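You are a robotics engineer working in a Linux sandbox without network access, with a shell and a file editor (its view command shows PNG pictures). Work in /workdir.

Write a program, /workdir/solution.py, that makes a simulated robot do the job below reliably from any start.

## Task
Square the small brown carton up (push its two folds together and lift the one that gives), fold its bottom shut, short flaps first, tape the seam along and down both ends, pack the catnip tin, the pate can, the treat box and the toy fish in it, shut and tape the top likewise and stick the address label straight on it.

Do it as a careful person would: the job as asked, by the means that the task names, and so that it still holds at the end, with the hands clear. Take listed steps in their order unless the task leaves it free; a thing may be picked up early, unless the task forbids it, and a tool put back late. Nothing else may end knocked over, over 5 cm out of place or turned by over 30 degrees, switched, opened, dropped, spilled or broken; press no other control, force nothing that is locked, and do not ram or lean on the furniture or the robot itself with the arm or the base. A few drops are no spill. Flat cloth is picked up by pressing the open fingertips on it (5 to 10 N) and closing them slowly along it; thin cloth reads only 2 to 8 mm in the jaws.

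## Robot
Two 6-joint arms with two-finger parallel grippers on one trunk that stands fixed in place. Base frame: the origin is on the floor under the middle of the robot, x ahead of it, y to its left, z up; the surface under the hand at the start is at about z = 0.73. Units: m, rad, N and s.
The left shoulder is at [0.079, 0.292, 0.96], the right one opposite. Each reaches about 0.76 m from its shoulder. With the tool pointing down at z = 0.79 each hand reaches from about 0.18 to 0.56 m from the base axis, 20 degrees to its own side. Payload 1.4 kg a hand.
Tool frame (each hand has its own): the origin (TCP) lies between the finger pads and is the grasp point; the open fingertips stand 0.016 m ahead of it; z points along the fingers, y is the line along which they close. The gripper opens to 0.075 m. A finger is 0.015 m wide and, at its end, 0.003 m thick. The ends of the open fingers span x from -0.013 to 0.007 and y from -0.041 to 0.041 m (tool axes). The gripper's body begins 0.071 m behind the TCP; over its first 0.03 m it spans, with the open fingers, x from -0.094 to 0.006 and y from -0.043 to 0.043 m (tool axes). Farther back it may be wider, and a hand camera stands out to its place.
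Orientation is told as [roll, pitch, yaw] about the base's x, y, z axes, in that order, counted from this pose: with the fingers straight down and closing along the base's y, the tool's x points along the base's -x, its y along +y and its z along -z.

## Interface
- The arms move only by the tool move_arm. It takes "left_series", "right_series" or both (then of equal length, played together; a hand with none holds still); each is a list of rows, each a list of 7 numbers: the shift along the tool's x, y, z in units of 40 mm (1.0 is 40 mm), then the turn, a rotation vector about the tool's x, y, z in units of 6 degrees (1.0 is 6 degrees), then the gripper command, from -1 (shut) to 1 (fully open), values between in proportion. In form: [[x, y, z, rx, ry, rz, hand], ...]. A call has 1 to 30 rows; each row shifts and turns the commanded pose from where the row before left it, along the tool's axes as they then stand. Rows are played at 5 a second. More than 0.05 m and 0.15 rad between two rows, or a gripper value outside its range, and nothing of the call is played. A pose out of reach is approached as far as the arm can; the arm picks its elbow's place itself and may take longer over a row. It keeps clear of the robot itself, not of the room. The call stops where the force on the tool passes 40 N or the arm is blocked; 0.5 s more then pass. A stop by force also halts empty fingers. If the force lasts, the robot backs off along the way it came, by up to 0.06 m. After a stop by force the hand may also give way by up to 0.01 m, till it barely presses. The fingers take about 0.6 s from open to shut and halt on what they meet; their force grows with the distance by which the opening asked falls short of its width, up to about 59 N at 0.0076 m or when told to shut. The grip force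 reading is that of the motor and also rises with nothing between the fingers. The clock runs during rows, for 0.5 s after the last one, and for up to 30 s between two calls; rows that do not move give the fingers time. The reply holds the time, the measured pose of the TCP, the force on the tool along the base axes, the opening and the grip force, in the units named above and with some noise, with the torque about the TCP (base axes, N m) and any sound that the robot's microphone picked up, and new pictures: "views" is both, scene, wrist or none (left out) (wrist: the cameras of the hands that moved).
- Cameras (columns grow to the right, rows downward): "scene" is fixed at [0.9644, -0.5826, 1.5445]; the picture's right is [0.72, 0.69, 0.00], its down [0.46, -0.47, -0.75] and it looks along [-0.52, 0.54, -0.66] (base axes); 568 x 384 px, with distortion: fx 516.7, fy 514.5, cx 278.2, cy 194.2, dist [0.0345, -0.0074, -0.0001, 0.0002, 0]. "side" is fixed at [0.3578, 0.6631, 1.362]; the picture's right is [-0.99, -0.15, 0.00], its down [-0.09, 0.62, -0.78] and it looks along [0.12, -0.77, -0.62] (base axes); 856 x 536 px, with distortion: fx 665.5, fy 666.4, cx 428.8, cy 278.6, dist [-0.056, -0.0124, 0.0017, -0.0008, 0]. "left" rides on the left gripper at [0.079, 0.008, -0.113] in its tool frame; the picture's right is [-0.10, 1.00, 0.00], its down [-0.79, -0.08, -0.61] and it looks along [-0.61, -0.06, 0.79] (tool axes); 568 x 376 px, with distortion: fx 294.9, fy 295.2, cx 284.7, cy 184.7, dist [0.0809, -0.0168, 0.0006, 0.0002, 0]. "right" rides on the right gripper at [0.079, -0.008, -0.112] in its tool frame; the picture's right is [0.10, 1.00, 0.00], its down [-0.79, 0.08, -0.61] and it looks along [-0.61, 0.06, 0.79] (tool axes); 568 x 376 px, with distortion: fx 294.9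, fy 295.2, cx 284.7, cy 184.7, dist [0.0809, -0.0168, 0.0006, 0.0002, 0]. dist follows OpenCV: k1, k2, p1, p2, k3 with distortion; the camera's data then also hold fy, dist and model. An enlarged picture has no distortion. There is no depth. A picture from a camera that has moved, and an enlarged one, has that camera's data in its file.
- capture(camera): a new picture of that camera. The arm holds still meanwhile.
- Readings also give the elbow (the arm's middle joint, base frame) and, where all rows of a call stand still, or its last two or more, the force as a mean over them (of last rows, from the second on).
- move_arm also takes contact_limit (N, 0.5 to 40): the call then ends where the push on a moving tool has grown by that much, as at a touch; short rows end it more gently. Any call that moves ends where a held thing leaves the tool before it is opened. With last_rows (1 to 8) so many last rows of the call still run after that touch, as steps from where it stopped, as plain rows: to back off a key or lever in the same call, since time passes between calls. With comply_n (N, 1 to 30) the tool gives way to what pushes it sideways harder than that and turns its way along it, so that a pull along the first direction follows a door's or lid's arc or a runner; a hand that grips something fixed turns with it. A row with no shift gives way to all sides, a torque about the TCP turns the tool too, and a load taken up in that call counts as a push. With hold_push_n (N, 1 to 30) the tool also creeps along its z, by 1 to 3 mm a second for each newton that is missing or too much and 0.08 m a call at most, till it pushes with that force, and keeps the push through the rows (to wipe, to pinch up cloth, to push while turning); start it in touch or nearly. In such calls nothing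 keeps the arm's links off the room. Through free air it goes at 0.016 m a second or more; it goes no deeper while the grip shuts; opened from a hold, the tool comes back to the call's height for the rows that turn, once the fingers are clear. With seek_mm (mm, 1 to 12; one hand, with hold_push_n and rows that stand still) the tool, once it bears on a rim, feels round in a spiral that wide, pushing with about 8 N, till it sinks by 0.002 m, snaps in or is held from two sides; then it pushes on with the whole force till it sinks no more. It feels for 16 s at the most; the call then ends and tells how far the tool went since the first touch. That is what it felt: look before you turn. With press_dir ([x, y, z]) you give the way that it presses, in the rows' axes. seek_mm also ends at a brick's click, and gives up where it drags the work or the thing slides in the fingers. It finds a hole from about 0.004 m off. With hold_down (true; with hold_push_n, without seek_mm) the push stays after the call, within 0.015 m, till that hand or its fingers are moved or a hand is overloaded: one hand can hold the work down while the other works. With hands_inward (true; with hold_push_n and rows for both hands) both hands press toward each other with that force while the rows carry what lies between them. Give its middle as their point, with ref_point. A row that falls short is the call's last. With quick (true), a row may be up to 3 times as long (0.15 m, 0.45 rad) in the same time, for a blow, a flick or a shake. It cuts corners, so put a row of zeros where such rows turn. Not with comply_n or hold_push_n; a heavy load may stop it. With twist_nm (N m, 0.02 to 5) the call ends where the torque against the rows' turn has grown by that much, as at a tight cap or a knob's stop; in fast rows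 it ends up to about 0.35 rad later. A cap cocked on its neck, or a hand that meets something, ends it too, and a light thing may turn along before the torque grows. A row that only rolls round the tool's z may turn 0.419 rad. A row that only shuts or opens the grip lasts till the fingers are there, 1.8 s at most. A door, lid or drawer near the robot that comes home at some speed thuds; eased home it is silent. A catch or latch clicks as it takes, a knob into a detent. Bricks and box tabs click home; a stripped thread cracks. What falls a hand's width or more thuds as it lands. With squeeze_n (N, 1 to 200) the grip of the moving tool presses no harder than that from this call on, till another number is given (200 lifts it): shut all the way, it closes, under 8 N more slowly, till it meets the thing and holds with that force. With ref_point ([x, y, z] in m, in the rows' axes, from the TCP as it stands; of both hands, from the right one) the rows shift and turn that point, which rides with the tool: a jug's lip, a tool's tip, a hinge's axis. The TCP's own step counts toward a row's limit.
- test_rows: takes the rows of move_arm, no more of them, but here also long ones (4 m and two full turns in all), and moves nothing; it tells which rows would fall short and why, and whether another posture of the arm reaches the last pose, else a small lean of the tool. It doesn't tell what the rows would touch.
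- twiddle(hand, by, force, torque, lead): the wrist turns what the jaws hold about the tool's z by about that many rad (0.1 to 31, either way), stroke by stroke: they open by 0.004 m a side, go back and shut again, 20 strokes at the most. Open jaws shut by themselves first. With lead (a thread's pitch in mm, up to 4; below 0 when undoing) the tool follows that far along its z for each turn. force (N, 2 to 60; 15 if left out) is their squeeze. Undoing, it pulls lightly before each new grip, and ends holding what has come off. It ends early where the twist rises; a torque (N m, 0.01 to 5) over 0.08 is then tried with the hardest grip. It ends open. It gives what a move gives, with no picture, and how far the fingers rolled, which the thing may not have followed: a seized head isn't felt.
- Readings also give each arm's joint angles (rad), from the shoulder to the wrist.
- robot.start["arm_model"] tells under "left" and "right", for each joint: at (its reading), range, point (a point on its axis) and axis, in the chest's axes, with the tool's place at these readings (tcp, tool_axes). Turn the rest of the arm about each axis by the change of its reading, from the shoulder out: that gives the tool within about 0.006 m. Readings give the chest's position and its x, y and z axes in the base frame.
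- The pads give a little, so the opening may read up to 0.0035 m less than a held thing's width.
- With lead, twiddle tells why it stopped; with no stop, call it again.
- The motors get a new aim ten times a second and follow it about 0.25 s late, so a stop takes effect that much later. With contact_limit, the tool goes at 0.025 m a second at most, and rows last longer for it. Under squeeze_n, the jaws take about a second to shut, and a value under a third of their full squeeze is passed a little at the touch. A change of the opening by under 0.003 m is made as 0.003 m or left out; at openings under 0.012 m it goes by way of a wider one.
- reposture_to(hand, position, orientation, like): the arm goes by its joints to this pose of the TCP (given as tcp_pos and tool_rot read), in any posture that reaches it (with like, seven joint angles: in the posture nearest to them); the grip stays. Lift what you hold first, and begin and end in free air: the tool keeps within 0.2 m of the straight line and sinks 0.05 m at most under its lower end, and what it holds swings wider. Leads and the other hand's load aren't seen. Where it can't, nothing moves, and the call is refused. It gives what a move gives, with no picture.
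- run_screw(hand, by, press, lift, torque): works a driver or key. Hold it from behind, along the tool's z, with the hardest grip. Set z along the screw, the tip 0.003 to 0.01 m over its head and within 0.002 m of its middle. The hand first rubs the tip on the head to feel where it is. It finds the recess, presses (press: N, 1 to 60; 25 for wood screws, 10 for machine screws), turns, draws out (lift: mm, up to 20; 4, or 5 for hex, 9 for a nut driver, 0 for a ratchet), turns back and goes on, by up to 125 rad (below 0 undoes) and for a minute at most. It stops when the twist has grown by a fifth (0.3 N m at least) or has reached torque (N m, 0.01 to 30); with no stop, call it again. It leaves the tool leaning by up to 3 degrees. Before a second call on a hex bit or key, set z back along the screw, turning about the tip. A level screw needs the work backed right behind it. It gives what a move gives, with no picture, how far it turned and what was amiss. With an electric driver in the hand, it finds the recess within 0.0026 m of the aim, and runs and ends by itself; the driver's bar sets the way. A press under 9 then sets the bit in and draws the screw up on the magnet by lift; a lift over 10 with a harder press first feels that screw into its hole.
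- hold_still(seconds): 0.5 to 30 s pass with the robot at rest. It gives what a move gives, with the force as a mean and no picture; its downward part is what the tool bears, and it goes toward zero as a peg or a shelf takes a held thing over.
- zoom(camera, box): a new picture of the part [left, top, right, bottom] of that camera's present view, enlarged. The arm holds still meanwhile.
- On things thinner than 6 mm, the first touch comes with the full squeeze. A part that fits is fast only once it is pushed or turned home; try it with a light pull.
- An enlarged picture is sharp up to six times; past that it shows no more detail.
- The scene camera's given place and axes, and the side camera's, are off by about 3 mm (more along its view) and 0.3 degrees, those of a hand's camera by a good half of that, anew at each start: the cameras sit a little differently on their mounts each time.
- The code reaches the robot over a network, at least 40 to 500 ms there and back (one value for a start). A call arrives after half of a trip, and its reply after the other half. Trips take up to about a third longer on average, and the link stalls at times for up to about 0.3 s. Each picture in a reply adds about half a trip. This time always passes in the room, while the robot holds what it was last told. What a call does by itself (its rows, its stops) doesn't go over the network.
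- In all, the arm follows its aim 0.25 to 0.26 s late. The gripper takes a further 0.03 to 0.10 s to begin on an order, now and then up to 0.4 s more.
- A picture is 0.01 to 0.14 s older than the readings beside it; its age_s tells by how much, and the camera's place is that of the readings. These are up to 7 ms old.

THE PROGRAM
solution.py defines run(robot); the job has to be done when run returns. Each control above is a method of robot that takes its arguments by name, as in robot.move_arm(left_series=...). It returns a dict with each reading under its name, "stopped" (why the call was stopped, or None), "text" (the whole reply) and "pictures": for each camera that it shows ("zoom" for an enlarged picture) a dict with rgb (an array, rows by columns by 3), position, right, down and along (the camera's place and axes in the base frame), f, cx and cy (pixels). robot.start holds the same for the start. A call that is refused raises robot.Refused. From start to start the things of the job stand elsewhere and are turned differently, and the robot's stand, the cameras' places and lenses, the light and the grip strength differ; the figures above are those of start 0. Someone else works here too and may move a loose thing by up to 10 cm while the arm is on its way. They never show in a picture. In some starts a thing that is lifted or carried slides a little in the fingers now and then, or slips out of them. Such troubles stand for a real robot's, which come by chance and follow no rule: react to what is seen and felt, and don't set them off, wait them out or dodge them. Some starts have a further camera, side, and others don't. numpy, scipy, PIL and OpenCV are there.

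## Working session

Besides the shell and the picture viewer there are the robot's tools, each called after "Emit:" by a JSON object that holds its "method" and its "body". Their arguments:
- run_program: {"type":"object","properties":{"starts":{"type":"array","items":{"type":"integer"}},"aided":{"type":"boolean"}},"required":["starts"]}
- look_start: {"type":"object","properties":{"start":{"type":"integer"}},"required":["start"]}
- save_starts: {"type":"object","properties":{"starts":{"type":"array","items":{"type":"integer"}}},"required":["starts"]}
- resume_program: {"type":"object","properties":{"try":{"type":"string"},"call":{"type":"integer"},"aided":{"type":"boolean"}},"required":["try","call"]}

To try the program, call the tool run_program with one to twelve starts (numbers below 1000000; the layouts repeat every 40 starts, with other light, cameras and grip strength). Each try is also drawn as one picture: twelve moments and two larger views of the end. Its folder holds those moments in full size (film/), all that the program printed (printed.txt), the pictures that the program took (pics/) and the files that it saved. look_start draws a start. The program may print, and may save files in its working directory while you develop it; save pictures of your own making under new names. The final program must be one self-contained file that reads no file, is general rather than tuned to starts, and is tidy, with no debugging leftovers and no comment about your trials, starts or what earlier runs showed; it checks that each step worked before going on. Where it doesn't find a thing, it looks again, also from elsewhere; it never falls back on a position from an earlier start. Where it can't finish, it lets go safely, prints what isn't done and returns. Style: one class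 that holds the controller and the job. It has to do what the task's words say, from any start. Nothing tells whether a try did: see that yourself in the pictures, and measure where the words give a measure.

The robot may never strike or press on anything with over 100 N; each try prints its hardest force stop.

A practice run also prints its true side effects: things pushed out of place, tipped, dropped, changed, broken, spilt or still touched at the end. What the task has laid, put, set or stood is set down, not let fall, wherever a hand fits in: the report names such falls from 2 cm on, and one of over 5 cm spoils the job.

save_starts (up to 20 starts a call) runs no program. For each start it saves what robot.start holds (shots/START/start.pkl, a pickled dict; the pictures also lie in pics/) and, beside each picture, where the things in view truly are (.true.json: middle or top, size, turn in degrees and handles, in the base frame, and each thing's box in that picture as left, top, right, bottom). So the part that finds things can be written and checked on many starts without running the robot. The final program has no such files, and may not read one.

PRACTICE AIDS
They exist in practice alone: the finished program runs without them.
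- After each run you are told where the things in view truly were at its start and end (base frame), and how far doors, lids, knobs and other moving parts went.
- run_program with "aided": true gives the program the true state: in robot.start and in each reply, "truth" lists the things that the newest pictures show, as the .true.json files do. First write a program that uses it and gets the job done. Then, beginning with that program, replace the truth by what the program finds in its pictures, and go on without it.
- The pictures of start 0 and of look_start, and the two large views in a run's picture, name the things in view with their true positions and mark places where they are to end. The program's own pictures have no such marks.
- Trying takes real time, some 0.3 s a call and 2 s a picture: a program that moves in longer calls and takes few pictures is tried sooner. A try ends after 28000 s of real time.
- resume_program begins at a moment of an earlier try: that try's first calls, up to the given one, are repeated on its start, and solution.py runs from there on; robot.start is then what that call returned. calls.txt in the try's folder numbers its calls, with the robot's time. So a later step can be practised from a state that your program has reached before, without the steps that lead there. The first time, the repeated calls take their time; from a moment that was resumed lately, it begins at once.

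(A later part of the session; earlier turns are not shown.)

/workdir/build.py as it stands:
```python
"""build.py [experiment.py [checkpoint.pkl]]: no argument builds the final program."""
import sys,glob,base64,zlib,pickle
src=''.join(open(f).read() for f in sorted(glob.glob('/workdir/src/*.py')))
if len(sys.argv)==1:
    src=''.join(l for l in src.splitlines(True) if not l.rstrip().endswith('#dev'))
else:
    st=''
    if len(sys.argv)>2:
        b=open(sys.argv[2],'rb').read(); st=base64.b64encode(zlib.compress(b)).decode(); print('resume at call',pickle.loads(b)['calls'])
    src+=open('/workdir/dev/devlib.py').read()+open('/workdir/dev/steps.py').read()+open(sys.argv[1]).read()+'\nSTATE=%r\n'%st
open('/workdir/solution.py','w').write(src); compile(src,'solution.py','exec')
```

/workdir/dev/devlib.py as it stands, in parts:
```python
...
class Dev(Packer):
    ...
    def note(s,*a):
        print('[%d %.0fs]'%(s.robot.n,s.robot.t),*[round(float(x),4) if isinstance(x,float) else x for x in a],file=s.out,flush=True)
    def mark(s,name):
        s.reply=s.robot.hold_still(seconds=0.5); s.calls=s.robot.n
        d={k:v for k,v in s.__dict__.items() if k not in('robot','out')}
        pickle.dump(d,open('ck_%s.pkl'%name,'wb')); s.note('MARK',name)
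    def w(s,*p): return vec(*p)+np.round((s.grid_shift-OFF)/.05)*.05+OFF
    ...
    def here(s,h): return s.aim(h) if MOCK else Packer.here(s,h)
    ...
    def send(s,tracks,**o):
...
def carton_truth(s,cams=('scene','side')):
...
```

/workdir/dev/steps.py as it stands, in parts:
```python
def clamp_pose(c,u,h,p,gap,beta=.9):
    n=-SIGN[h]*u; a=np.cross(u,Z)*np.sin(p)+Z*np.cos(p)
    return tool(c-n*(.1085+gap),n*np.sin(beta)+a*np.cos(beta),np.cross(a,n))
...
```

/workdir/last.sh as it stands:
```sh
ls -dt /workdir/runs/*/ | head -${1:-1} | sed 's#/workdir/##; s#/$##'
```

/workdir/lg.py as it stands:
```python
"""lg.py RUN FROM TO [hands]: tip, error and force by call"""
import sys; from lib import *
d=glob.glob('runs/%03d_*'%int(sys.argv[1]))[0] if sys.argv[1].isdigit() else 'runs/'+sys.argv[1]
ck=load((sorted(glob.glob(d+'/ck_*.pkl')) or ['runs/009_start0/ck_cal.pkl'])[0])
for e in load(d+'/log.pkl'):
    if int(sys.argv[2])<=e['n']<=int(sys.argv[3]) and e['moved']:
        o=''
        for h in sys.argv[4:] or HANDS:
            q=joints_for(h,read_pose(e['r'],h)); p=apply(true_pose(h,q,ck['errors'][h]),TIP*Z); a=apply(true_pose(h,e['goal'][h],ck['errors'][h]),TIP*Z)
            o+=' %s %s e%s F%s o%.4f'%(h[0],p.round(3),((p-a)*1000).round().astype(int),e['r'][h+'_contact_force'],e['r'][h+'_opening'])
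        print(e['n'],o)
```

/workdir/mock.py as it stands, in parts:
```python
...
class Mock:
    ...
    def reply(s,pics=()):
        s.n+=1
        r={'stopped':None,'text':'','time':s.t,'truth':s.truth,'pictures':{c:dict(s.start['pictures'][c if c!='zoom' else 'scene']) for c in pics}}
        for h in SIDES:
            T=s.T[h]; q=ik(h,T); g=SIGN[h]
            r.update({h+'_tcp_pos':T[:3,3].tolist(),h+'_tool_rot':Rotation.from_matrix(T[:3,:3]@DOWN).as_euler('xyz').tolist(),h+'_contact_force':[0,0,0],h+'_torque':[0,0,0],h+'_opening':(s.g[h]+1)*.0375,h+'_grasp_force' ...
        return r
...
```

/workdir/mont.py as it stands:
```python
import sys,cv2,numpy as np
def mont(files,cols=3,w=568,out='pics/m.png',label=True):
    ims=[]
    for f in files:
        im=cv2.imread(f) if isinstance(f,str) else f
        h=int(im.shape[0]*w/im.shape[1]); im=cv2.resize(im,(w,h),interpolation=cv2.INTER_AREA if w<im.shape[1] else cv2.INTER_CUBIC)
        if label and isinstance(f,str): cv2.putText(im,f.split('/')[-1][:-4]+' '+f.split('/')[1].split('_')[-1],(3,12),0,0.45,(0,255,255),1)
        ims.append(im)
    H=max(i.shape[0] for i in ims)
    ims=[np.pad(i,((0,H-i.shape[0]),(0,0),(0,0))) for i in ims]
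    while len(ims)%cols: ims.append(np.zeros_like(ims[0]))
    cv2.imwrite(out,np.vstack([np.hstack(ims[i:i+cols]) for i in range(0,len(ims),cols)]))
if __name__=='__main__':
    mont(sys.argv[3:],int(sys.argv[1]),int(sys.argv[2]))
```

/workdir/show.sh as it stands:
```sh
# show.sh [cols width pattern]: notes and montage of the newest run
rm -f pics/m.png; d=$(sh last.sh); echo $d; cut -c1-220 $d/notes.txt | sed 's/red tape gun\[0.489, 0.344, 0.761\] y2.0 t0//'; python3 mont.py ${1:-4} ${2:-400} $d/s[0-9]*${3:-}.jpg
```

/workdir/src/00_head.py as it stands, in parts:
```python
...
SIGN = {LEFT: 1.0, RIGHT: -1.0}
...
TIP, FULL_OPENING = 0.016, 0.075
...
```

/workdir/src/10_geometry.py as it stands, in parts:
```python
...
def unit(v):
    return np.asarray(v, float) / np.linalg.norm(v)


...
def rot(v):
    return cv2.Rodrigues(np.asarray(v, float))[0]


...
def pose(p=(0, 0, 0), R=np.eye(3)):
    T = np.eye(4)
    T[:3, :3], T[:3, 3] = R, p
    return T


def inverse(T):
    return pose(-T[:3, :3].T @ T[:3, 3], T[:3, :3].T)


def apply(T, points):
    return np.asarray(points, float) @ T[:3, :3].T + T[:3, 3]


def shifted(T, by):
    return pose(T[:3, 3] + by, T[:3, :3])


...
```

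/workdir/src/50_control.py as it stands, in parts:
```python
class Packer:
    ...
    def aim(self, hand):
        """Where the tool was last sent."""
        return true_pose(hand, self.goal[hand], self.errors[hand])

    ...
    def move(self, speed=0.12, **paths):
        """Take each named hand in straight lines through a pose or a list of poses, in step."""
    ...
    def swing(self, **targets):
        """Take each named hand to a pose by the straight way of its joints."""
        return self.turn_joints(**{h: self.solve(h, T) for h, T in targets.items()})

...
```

```bash
cd /workdir && sh show.sh 4 400 | cut -c1-150
```

```text
runs/030_start0
[164 290s] 0 0 [  3  -9 -15   4  38   8] [ -6  45  11  -6  -3 -11] 89.1 11.6 -11.6
[166 291s] 0.03 0 [  4  -8 -15   4  40   8] [ -5  46  12  -5  -2 -10] 89.3 10.4 -9.8
[170 292s] 0.0301 0 [  4  -8 -15   4  40   8] [ -5  45  12  -5  -3 -11] 89.4 10.3 -9.4
[172 293s] 0.0302 0 [  4  -8 -15   4  40   8] [ -5  45  11  -5  -3 -11] 89.4 9.4 -9.8
[174 294s] 0.0303 0 [  4  -7 -15   4  40   9] [ -6  45  12  -5  -3 -10] 89.4 9.0 -9.7
[176 295s] 0.03 1 [  4  -7 -16   4  40   8] [ -5  45  11  -5  -3 -11] 90.4 10.3 -9.9
[178 295s] 0.03 2 [  4  -8 -16   4  40   8] [ -5  45  11  -5  -3 -11] 90.4 9.7 -9.8
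[180 296s] 0.03 3 [ 3 24 -7  4 71 18] [ -5  43  11  -6  -4 -12] 76.4 7.2 -8.7
[182 297s] 0.03 4 [ 3 24 -7  4 71 19] [ -5  44  11  -5  -4 -12] 75.9 8.4 -8.8
[186 298s] 0.03 5 [ 3 24 -7  4 71 19] [ -5  43  11  -5  -4 -12] 74.8 8.4 -8.6
[188 299s] 0.04 5 [ 4 38 -7  4 84 18] [ -5  43  12  -6  -4 -12] 71.2 7.2 -6.9
[190 300s] 0.03 5 [  3  25 -10   4  71  16] [ -5  44  12  -6  -3 -13] 73.5 8.7 -10.5
```

View /workdir/pics/m.png

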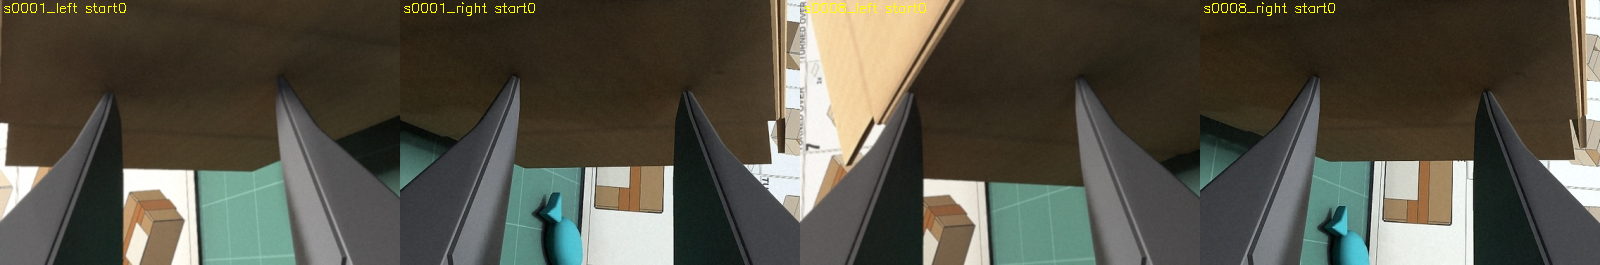

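```bash
cd /workdir && cat > dev/e14.py <<'EOF'
def experiment(s):
    s.watch=('',); D=np.radians; s.push={h:None for h in HANDS}; first=True
    for beta,p,way in ((.9,125,1),(.9,125,1),(.9,125,-1),(1.15,150,1),(.65,150,1),(.9,180,1)):
        K,th=s.carton_truth(('scene',))
        if MOCK: K=pose(s.w(.422,.044,.81),K[:3,:3]); th=1.57
        u=unit(K[:3,0]*[1,1,0]); c=K[:3,3]; s.opening={h:.05 for h in HANDS}
        G={h:clamp_pose(c+.01*Z,u,h,D(p),.003,beta) for h in HANDS}
        if first: s.swing(**{h:shifted(G[h],SIGN[h]*u*.05+.04*Z) for h in HANDS}); first=False
        s.move(**{h:shifted(G[h],SIGN[h]*u*.015) for h in HANDS})
        s.move(.03,**G); s.push={h:(-SIGN[h]*u*6,TIP*Z) for h in HANDS}; s.send({h:[s.goal[h]]*2 for h in HANDS}); O=[]
        for z,a in ((.02,0),(.02,4),(.025,8),(.02,0),(0,0)):
            M=pose(c+z*Z,rot(u*D(a)*way))@pose(-c); s.move(.06,**{h:M@G[h] for h in HANDS}); K,th=s.carton_truth(('scene',))
            O.append([int(1000*apply(inverse(K@pose((SIGN[h]*.10675,0,0),rot((np.pi/2-th)*Z)))@s.here(h),TIP*Z)[1]) for h in HANDS])
        s.note(beta,p,way,O,np.degrees(th)); s.push={h:None for h in HANDS}; s.move(.05,**{h:shifted(s.aim(h),SIGN[h]*u*.025) for h in HANDS})
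    s.mark('lab')
EOF
python3 build.py dev/e14.py runs/025_start0/ck_squared.pkl && python3 mock.py
```

```text
resume at call 152
  near: call 155 {'left handle': 2}
  near: call 156 {'left handle': 7}
  near: call 168 {'left handle': -7}
  near: call 170 {'left handle': 2}
  near: call 171 {'left handle': 7}
  near: call 183 {'left handle': -7}
  near: call 185 {'left handle': 2}
  near: call 186 {'left handle': 7}
  near: call 198 {'left handle': -7}
  near: call 200 {'left roll': 7, 'left handle': -6}
  near: call 201 {'left roll': 9, 'left handle': 5}
  near: call 213 {'left roll': 5, 'left handle': -3}
  near: call 215 {'left handle': -4}
  near: call 230 {'left roll': 10}
  near: call 231 {'left roll': 11}
  near: call 243 {'left roll': 8}
mock ok 92 calls 71 s
```

Emit:
{"method": "resume_program", "body": {"try": "025_start0", "call": 152, "aided": true}}

```text
start 0: the program ran to its end; ended at 348 s after 92 calls; force stops 0; side effects: none; picture: runs/031_start0/film.png
truly, at the start (base frame, m): small brown carton middle [0.46, 0.14, 0.734], turned -90.0 degrees; catnip tin middle [0.368, -0.196, 0.75], turned 91.0 degrees; small brown carton inside top [0.415, 0.14, 0.81], turned -90.0 degrees; pate can middle [0.418, -0.288, 0.747], turned -147.0 degrees; treat box middle [0.448, -0.195, 0.748], turned -87.0 degrees; toy fish middle [0.657, -0.101, 0.743], turned -46.0 degrees; address label middle [0.59, -0.24, 0.807], turned -90.0 degrees; small brown carton left bottom flap middle [0.375, 0.17, 0.74], turned to 0.0 degrees (shut 90.0, open 0.0); small brown carton front bottom flap middle [0.371, 0.14, 0.734], turned to 0.0 degrees (shut 90.0, open 0.0); small brown carton left wall middle [0.46, 0.17, 0.74], turned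 to 2.0 degrees (shut 90.0, open 0.0); small brown carton back bottom flap middle [0.371, -0.01, 0.743], turned to 0.0 degrees (shut 90.0, open 0.0); small brown carton left top flap middle [0.545, 0.17, 0.74], turned to 0.0 degrees (shut 90.0, open 0.0); small brown carton front top flap middle [0.549, 0.14, 0.734], turned to 0.0 degrees (shut 90.0, open 0.0); small brown carton back wall middle [0.46, -0.01, 0.743], turned to 178.0 degrees (shut 90.0, open 0.0); small brown carton right bottom flap middle [0.375, -0.04, 0.736], turned to -0.0 degrees (shut 90.0, open 0.0); red tape gun middle [0.489, 0.344, 0.761], turned 2.0 degrees
truly, at the end (base frame, m): small brown carton middle [0.425, 0.093, 0.734], turned -84.0 degrees; catnip tin middle [0.327, -0.403, 0.748], turned 91.0 degrees; pate can middle [0.32, -0.488, 0.745], turned -148.0 degrees; treat box middle [0.423, -0.421, 0.746], turned -87.0 degrees; toy fish middle [0.657, -0.101, 0.743], turned -46.0 degrees; address label middle [0.59, -0.24, 0.807], turned -90.0 degrees; small brown carton left wall middle [0.417, 0.165, 0.803], turned to 62.9 degrees (shut 90.0, open 0.0); small brown carton right wall middle [0.439, -0.047, 0.802], turned to 62.9 degrees (shut 90.0, open 0.0); small brown carton left bottom flap middle [0.333, 0.156, 0.803], turned to -0.0 degrees (shut 90.0, open 0.0); small brown carton left top flap middle [0.502, 0.174, 0.803], turned to -0.0 degrees (shut 90.0, open 0.0); small brown carton right bottom flap middle [0.355, -0.056, 0.801], turned to 0.0 degrees (shut 90.0, open 0.0); small brown carton right top flap middle [0.524, -0.039, 0.801], turned to 0.0 degrees (shut 90.0, open 0.0); small brown carton back wall middle [0.432, 0.025, 0.871], turned to 117.1 degrees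 (shut 90.0, open 0.0); small brown carton back bottom flap middle [0.343, 0.016, 0.871], turned to 0.0 degrees (shut 90.0, open 0.0); small brown carton back top flap middle [0.52, 0.034, 0.871], turned to 0.1 degrees (shut 90.0, open 0.0); small brown carton front bottom flap middle [0.336, 0.084, 0.734], turned to 0.3 degrees (shut 90.0, open 0.0)
truly, parts that move: small brown carton left bottom flap turns from 90 (shut) to 0 (open) degrees: 0 at the start, 0 to 0 on the way, -0 at the end; small brown carton front bottom flap turns from 90 (shut) to 0 (open) degrees: 0 at the start, 0 to 0.3 on the way, 0.3 at the end; small brown carton left wall turns from 90 (shut) to 0 (open) degrees: 2 at the start, 2 to 89.4 on the way, 62.9 at the end; small brown carton back bottom flap turns from 90 (shut) to 0 (open) degrees: 0 at the start, 0 to 0 on the way, 0 at the end; small brown carton left top flap turns from 90 (shut) to 0 (open) degrees: 0 at the start, 0 to 0 on the way, -0 at the end; small brown carton front top flap turns from 90 (shut) to 0 (open) degrees: 0 at the start, 0 to 0.3 on the way, 0.3 at the end; small brown carton back wall turns from 90 (shut) to 0 (open) degrees: 178 at the start, 90.6 to 178 on the way, 117.1 at the end; small brown carton right bottom flap turns from 90 (shut) to 0 (open) degrees: -0 at the start, -0 to -0 on the way, 0 at the end
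```

```bash
cd /workdir && cut -c1-150 $(sh last.sh)/notes.txt
```

```text
[167 291s] 0.9 125 1 [[31, 33], [29, 30], [36, 38], [27, 28], [7, 11]] 89.1
[182 301s] 0.9 125 1 [[31, 35], [31, 31], [36, 39], [28, 30], [7, 10]] 89.1
[197 312s] 0.9 125 -1 [[31, 35], [28, 29], [31, 34], [31, 33], [7, 8]] 89.4
[212 323s] 1.15 150 1 [[32, 33], [33, 32], [35, 33], [29, 31], [10, 11]] 87.4
[227 334s] 0.65 150 1 [[32, 31], [31, 30], [37, 38], [28, 30], [11, 9]] 86.6
[242 346s] 0.9 180 1 [[29, 29], [30, 23], [47, -10], [40, -15], [23, -29]] 57.6
[244 348s] MARK lab
```

```bash
cd /workdir && python3 lg.py 31 155 166; python3 lg.py 31 231 241
```

```text
155  l [0.41  0.163 0.817] e[-6 -2 -3] F[-0.1, 0.4, 2.3] o0.0497 r [ 0.41  -0.086  0.819] e[-7  2 -1] F[-0.8, -1.3, 2.1] o0.0499
156  l [0.415 0.151 0.821] e[0 0 0] F[0.0, 1.2, 1.9] o0.0497 r [ 0.416 -0.073  0.823] e[-1  0  3] F[-0.7, -1.7, 1.9] o0.0499
157  l [0.415 0.149 0.82 ] e[ 0 -2  0] F[-0.4, 7.8, 1.8] o0.0497 r [ 0.416 -0.071  0.824] e[-1  1  4] F[-1.3, -6.8, 2.7] o0.0499
158  l [0.418 0.149 0.843] e[ 2 -1  3] F[1.3, 6.7, -2.6] o0.0497 r [ 0.418 -0.071  0.844] e[1 2 4] F[1.7, -7.0, -2.6] o0.0499
160  l [0.415 0.149 0.841] e[-1 -2  1] F[-1.3, 6.9, -2.8] o0.0497 r [ 0.417 -0.071  0.842] e[-1  2  1] F[0.0, -5.9, -2.8] o0.0499
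162  l [0.416 0.149 0.848] e[ 0 -2  3] F[-0.6, 6.0, -2.2] o0.0497 r [ 0.419 -0.071  0.85 ] e[1 2 4] F[0.5, -6.2, -2.6] o0.0499
164  l [0.411 0.148 0.839] e[-4 -2 -2] F[1.0, 6.4, 2.6] o0.0497 r [ 0.414 -0.072  0.839] e[-3  1 -2] F[1.0, -7.0, 1.3] o0.0499
166  l [0.412 0.148 0.818] e[-4 -2 -2] F[-2.0, 6.4, 2.5] o0.0497 r [ 0.413 -0.072  0.822] e[-4  1  1] F[-0.1, -8.6, 2.0] o0.0499
231  l [0.409 0.149 0.821] e[-1  0  1] F[1.0, 2.3, -0.8] o0.0497 r [ 0.432 -0.072  0.822] e[-3  1  1] F[2.8, -1.7, -2.0] o0.0499
232  l [0.41  0.148 0.822] e[ 0 -1  2] F[1.3, 7.1, -1.0] o0.0497 r [ 0.432 -0.071  0.822] e[-4  2  2] F[3.6, -7.0, -1.8] o0.0499
233  l [0.41  0.148 0.842] e[ 0 -1  1] F[-0.8, 5.4, -1.7] o0.0497 r [ 0.434 -0.07   0.844] e[-1  2  3] F[0.7, -6.2, -2.3] o0.0499
235  l [0.411 0.147 0.843] e[ 1 -2  2] F[-3.0, 4.3, 1.6] o0.0497 r [ 0.435 -0.07   0.841] e[-1  2  1] F[-2.7, -5.9, 0.2] o0.0499
237  l [0.409 0.138 0.855] e[ -2 -11  10] F[-1.9, 0.8, 1.1] o0.0497 r [ 0.432 -0.06   0.852] e[-5 12  6] F[-4.3, -1.5, 0.2] o0.0499
239  l [0.406 0.138 0.848] e[ -4 -11   7] F[2.8, 2.8, -0.2] o0.0497 r [ 0.426 -0.06   0.847] e[-9 13  6] F[4.0, -2.4, -2.2] o0.0499
241  l [0.407 0.138 0.829] e[ -3 -11   9] F[0.4, 1.4, 1.9] o0.0497 r [ 0.427 -0.059  0.826] e[-8 14  5] F[0.1, -2.9, 1.3] o0.0499
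```

```bash
cd /workdir; cat > dev/e14.py <<'EOF'
def experiment(s):
    s.watch=('',); D=np.radians; s.push={h:None for h in HANDS}
    for beta,p,roll,o in ((.9,150,0,0),(.9,150,0,.02),(1.3,150,0,.05),(.9,112,0,.05),(.9,130,0,.075),(.9,150,90,0),(.9,180,90,0),(.9,180,180,.05),(.9,180,180,0)):
        K,th=s.carton_truth(('scene',))
        if MOCK: K=pose(s.w(.422,.044,.81),K[:3,:3]); th=1.57
        u=unit(K[:3,0]*[1,1,0]); c=K[:3,3]; s.opening={h:o for h in HANDS}
        G={h:clamp_pose(c+.03*Z,u,h,D(p),.003,beta)@pose(R=rot(SIGN[h]*D(roll)*Z)) for h in HANDS}
        s.swing(**{h:shifted(G[h],SIGN[h]*u*.03+.02*Z) for h in HANDS})
        s.move(**{h:shifted(G[h],SIGN[h]*u*.012) for h in HANDS})
        s.move(.03,**G); s.push={h:(-SIGN[h]*u*5,TIP*Z) for h in HANDS}; s.send({h:[s.goal[h]]*2 for h in HANDS}); O=[]
        for z,a in ((.015,0),(0,0)):
            M=pose(c+z*Z)@pose(-c); s.move(.04,**{h:M@G[h] for h in HANDS}); K,th=s.carton_truth(('scene',))
            O.append([int(1000*(apply(K,(SIGN[h]*.10675,0,0))-c)[2]) for h in HANDS]+[s.reply[h+'_contact_force'][2] for h in HANDS])
        s.note(beta,p,roll,o,O,np.degrees(th)); s.push={h:None for h in HANDS}; s.move(.05,**{h:shifted(s.aim(h),SIGN[h]*u*.035+.015*Z) for h in HANDS})
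EOF
python3 build.py dev/e14.py runs/025_start0/ck_squared.pkl && python3 mock.py
```

```text
resume at call 152
  near: call 174 {'left handle': 5}
  near: call 175 {'left roll': 7, 'left handle': 9}
  near: call 176 {'left roll': 9}
  near: call 182 {'left roll': 10, 'left handle': -2}
  near: call 184 {'left roll': 10, 'left handle': -14}
mock ok 90 calls 88 s
```

Emit:
{"method": "resume_program", "body": {"try": "025_start0", "call": 152, "aided": true}}

```text
start 0: the program ran to its end; ended at 363 s after 90 calls; force stops 0; side effects: none; picture: runs/032_start0/film.png
truly, at the start (base frame, m): small brown carton middle [0.46, 0.14, 0.734], turned -90.0 degrees; catnip tin middle [0.368, -0.196, 0.75], turned 91.0 degrees; small brown carton inside top [0.415, 0.14, 0.81], turned -90.0 degrees; pate can middle [0.418, -0.288, 0.747], turned -147.0 degrees; treat box middle [0.448, -0.195, 0.748], turned -87.0 degrees; toy fish middle [0.657, -0.101, 0.743], turned -46.0 degrees; address label middle [0.59, -0.24, 0.807], turned -90.0 degrees; small brown carton left bottom flap middle [0.375, 0.17, 0.74], turned to 0.0 degrees (shut 90.0, open 0.0); small brown carton front bottom flap middle [0.371, 0.14, 0.734], turned to 0.0 degrees (shut 90.0, open 0.0); small brown carton left wall middle [0.46, 0.17, 0.74], turned to 2.0 degrees (shut 90.0, open 0.0); small brown carton back bottom flap middle [0.371, -0.01, 0.743], turned to 0.0 degrees (shut 90.0, open 0.0); small brown carton left top flap middle [0.545, 0.17, 0.74], turned to 0.0 degrees (shut 90.0, open 0.0); small brown carton front top flap middle [0.549, 0.14, 0.734], turned to 0.0 degrees (shut 90.0, open 0.0); small brown carton back wall middle [0.46, -0.01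, 0.743], turned to 178.0 degrees (shut 90.0, open 0.0); small brown carton right bottom flap middle [0.375, -0.04, 0.736], turned to -0.0 degrees (shut 90.0, open 0.0); red tape gun middle [0.489, 0.344, 0.761], turned 2.0 degrees
truly, at the end (base frame, m): small brown carton middle [0.414, 0.095, 0.734], turned -87.0 degrees; catnip tin middle [0.327, -0.403, 0.748], turned 91.0 degrees; pate can middle [0.32, -0.488, 0.745], turned -148.0 degrees; treat box middle [0.423, -0.421, 0.746], turned -87.0 degrees; toy fish middle [0.657, -0.101, 0.743], turned -46.0 degrees; address label middle [0.59, -0.24, 0.807], turned -90.0 degrees; small brown carton left wall middle [0.41, 0.184, 0.809], turned to 76.1 degrees (shut 90.0, open 0.0); small brown carton right wall middle [0.42, -0.029, 0.808], turned to 76.1 degrees (shut 90.0, open 0.0); small brown carton left bottom flap middle [0.326, 0.18, 0.809], turned to -0.0 degrees (shut 90.0, open 0.0); small brown carton left top flap middle [0.495, 0.188, 0.809], turned to -0.0 degrees (shut 90.0, open 0.0); small brown carton right bottom flap middle [0.335, -0.033, 0.808], turned to 0.0 degrees (shut 90.0, open 0.0); small brown carton right top flap middle [0.505, -0.025, 0.808], turned to 0.0 degrees (shut 90.0, open 0.0); small brown carton back wall middle [0.416, 0.06, 0.883], turned to 103.9 degrees (shut 90.0, open 0.0); small brown carton back bottom flap middle [0.327, 0.056, 0.883], turned to 0.1 degrees (shut 90.0, open 0.0); small brown carton back top flap middle [0.505, 0.064, 0.883], turned to 0.1 degrees (shut 90.0, open 0.0); red tape gun middle [0.488, 0.346, 0.761], turned 0.0 degrees
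truly, parts that move: small brown carton left bottom flap turns from 90 (shut) to 0 (open) degrees: 0 at the start, 0 to 0 on the way, -0 at the end; small brown carton front bottom flap turns from 90 (shut) to 0 (open) degrees: 0 at the start, 0 to 0.1 on the way, 0.1 at the end; small brown carton left wall turns from 90 (shut) to 0 (open) degrees: 2 at the start, 2 to 89.6 on the way, 76.1 at the end; small brown carton back bottom flap turns from 90 (shut) to 0 (open) degrees: 0 at the start, 0 to 0.1 on the way, 0.1 at the end; small brown carton left top flap turns from 90 (shut) to 0 (open) degrees: 0 at the start, 0 to 0 on the way, -0 at the end; small brown carton front top flap turns from 90 (shut) to 0 (open) degrees: 0 at the start, 0 to 1.2 on the way, 1.2 at the end; small brown carton back wall turns from 90 (shut) to 0 (open) degrees: 178 at the start, 90.4 to 178 on the way, 103.9 at the end; small brown carton right bottom flap turns from 90 (shut) to 0 (open) degrees: -0 at the start, -0 to -0 on the way, 0 at the end
```

```bash
cd /workdir && cut -c1-150 $(sh last.sh)/notes.txt
```

```text
[161 286s] 0.9 150 0 0 [[0, 0, -2.6, -2.1], [0, 0, 1.9, 0.8]] 87.0
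[171 294s] 0.9 150 0 0.02 [[0, 0, -1.8, -2.5], [0, 0, 1.0, 1.5]] 87.1
[181 303s] 1.3 150 0 0.05 [[14, 12, -2.4, -2.8], [1, 0, 1.6, 3.4]] 88.1
[191 314s] 0.9 112 0 0.05 [[12, 15, -3.5, -2.5], [0, 0, 2.4, 2.5]] 89.5
[201 323s] 0.9 130 0 0.075 [[0, 0, -1.1, -2.0], [0, 0, 1.8, 2.4]] 88.9
[211 334s] 0.9 150 90 0 [[0, 17, -1.9, -1.4], [0, 0, 1.9, 1.9]] 82.2
[221 343s] 0.9 180 90 0 [[0, 18, -1.3, -1.5], [-1, 1, 2.3, 0.6]] 77.4
[231 353s] 0.9 180 180 0.05 [[0, 39, -1.7, -1.6], [0, 25, 2.6, 1.9]] 72.4
[241 361s] 0.9 180 180 0 [[0, 48, -0.6, -0.6], [0, 30, 1.9, 1.6]] 71.5
```

```bash
cd /workdir && ls && ls runs | tail -5 && wc -l src/*.py dev/*.py
```

```text
build.py
dev
geo.py
grid.py
kin.py
last.sh
lg.py
lib.py
mock.py
mont.py
pics
runs
shots
show.sh
solution.py
src
start0
tab.py
028_start0
029_start0
030_start0
031_start0
032_start0
   44 src/00_head.py
  189 src/10_geometry.py
   31 src/15_bodies.py
  102 src/20_pictures.py
  177 src/50_control.py
   19 dev/a1.py
   18 dev/a2.py
   24 dev/a3.py
   26 dev/a4.py
   32 dev/a5.py
   29 dev/a6.py
   24 dev/a7.py
   11 dev/a8.py
    6 dev/a9.py
   43 dev/design.py
   93 dev/devlib.py
   37 dev/e1.py
    9 dev/e10.py
   20 dev/e11.py
   13 dev/e12.py
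   15 dev/e13.py
   14 dev/e14.py
   47 dev/e1b.py
   38 dev/e2.py
   23 dev/e3.py
   24 dev/e4.py
   35 dev/e5.py
   23 dev/e6.py
   22 dev/e7.py
   13 dev/e8.py
   18 dev/e9.py
   11 dev/ov.py
   19 dev/search1.py
   14 dev/search2.py
   51 dev/steps.py
   15 dev/t1.py
 1329 total
```

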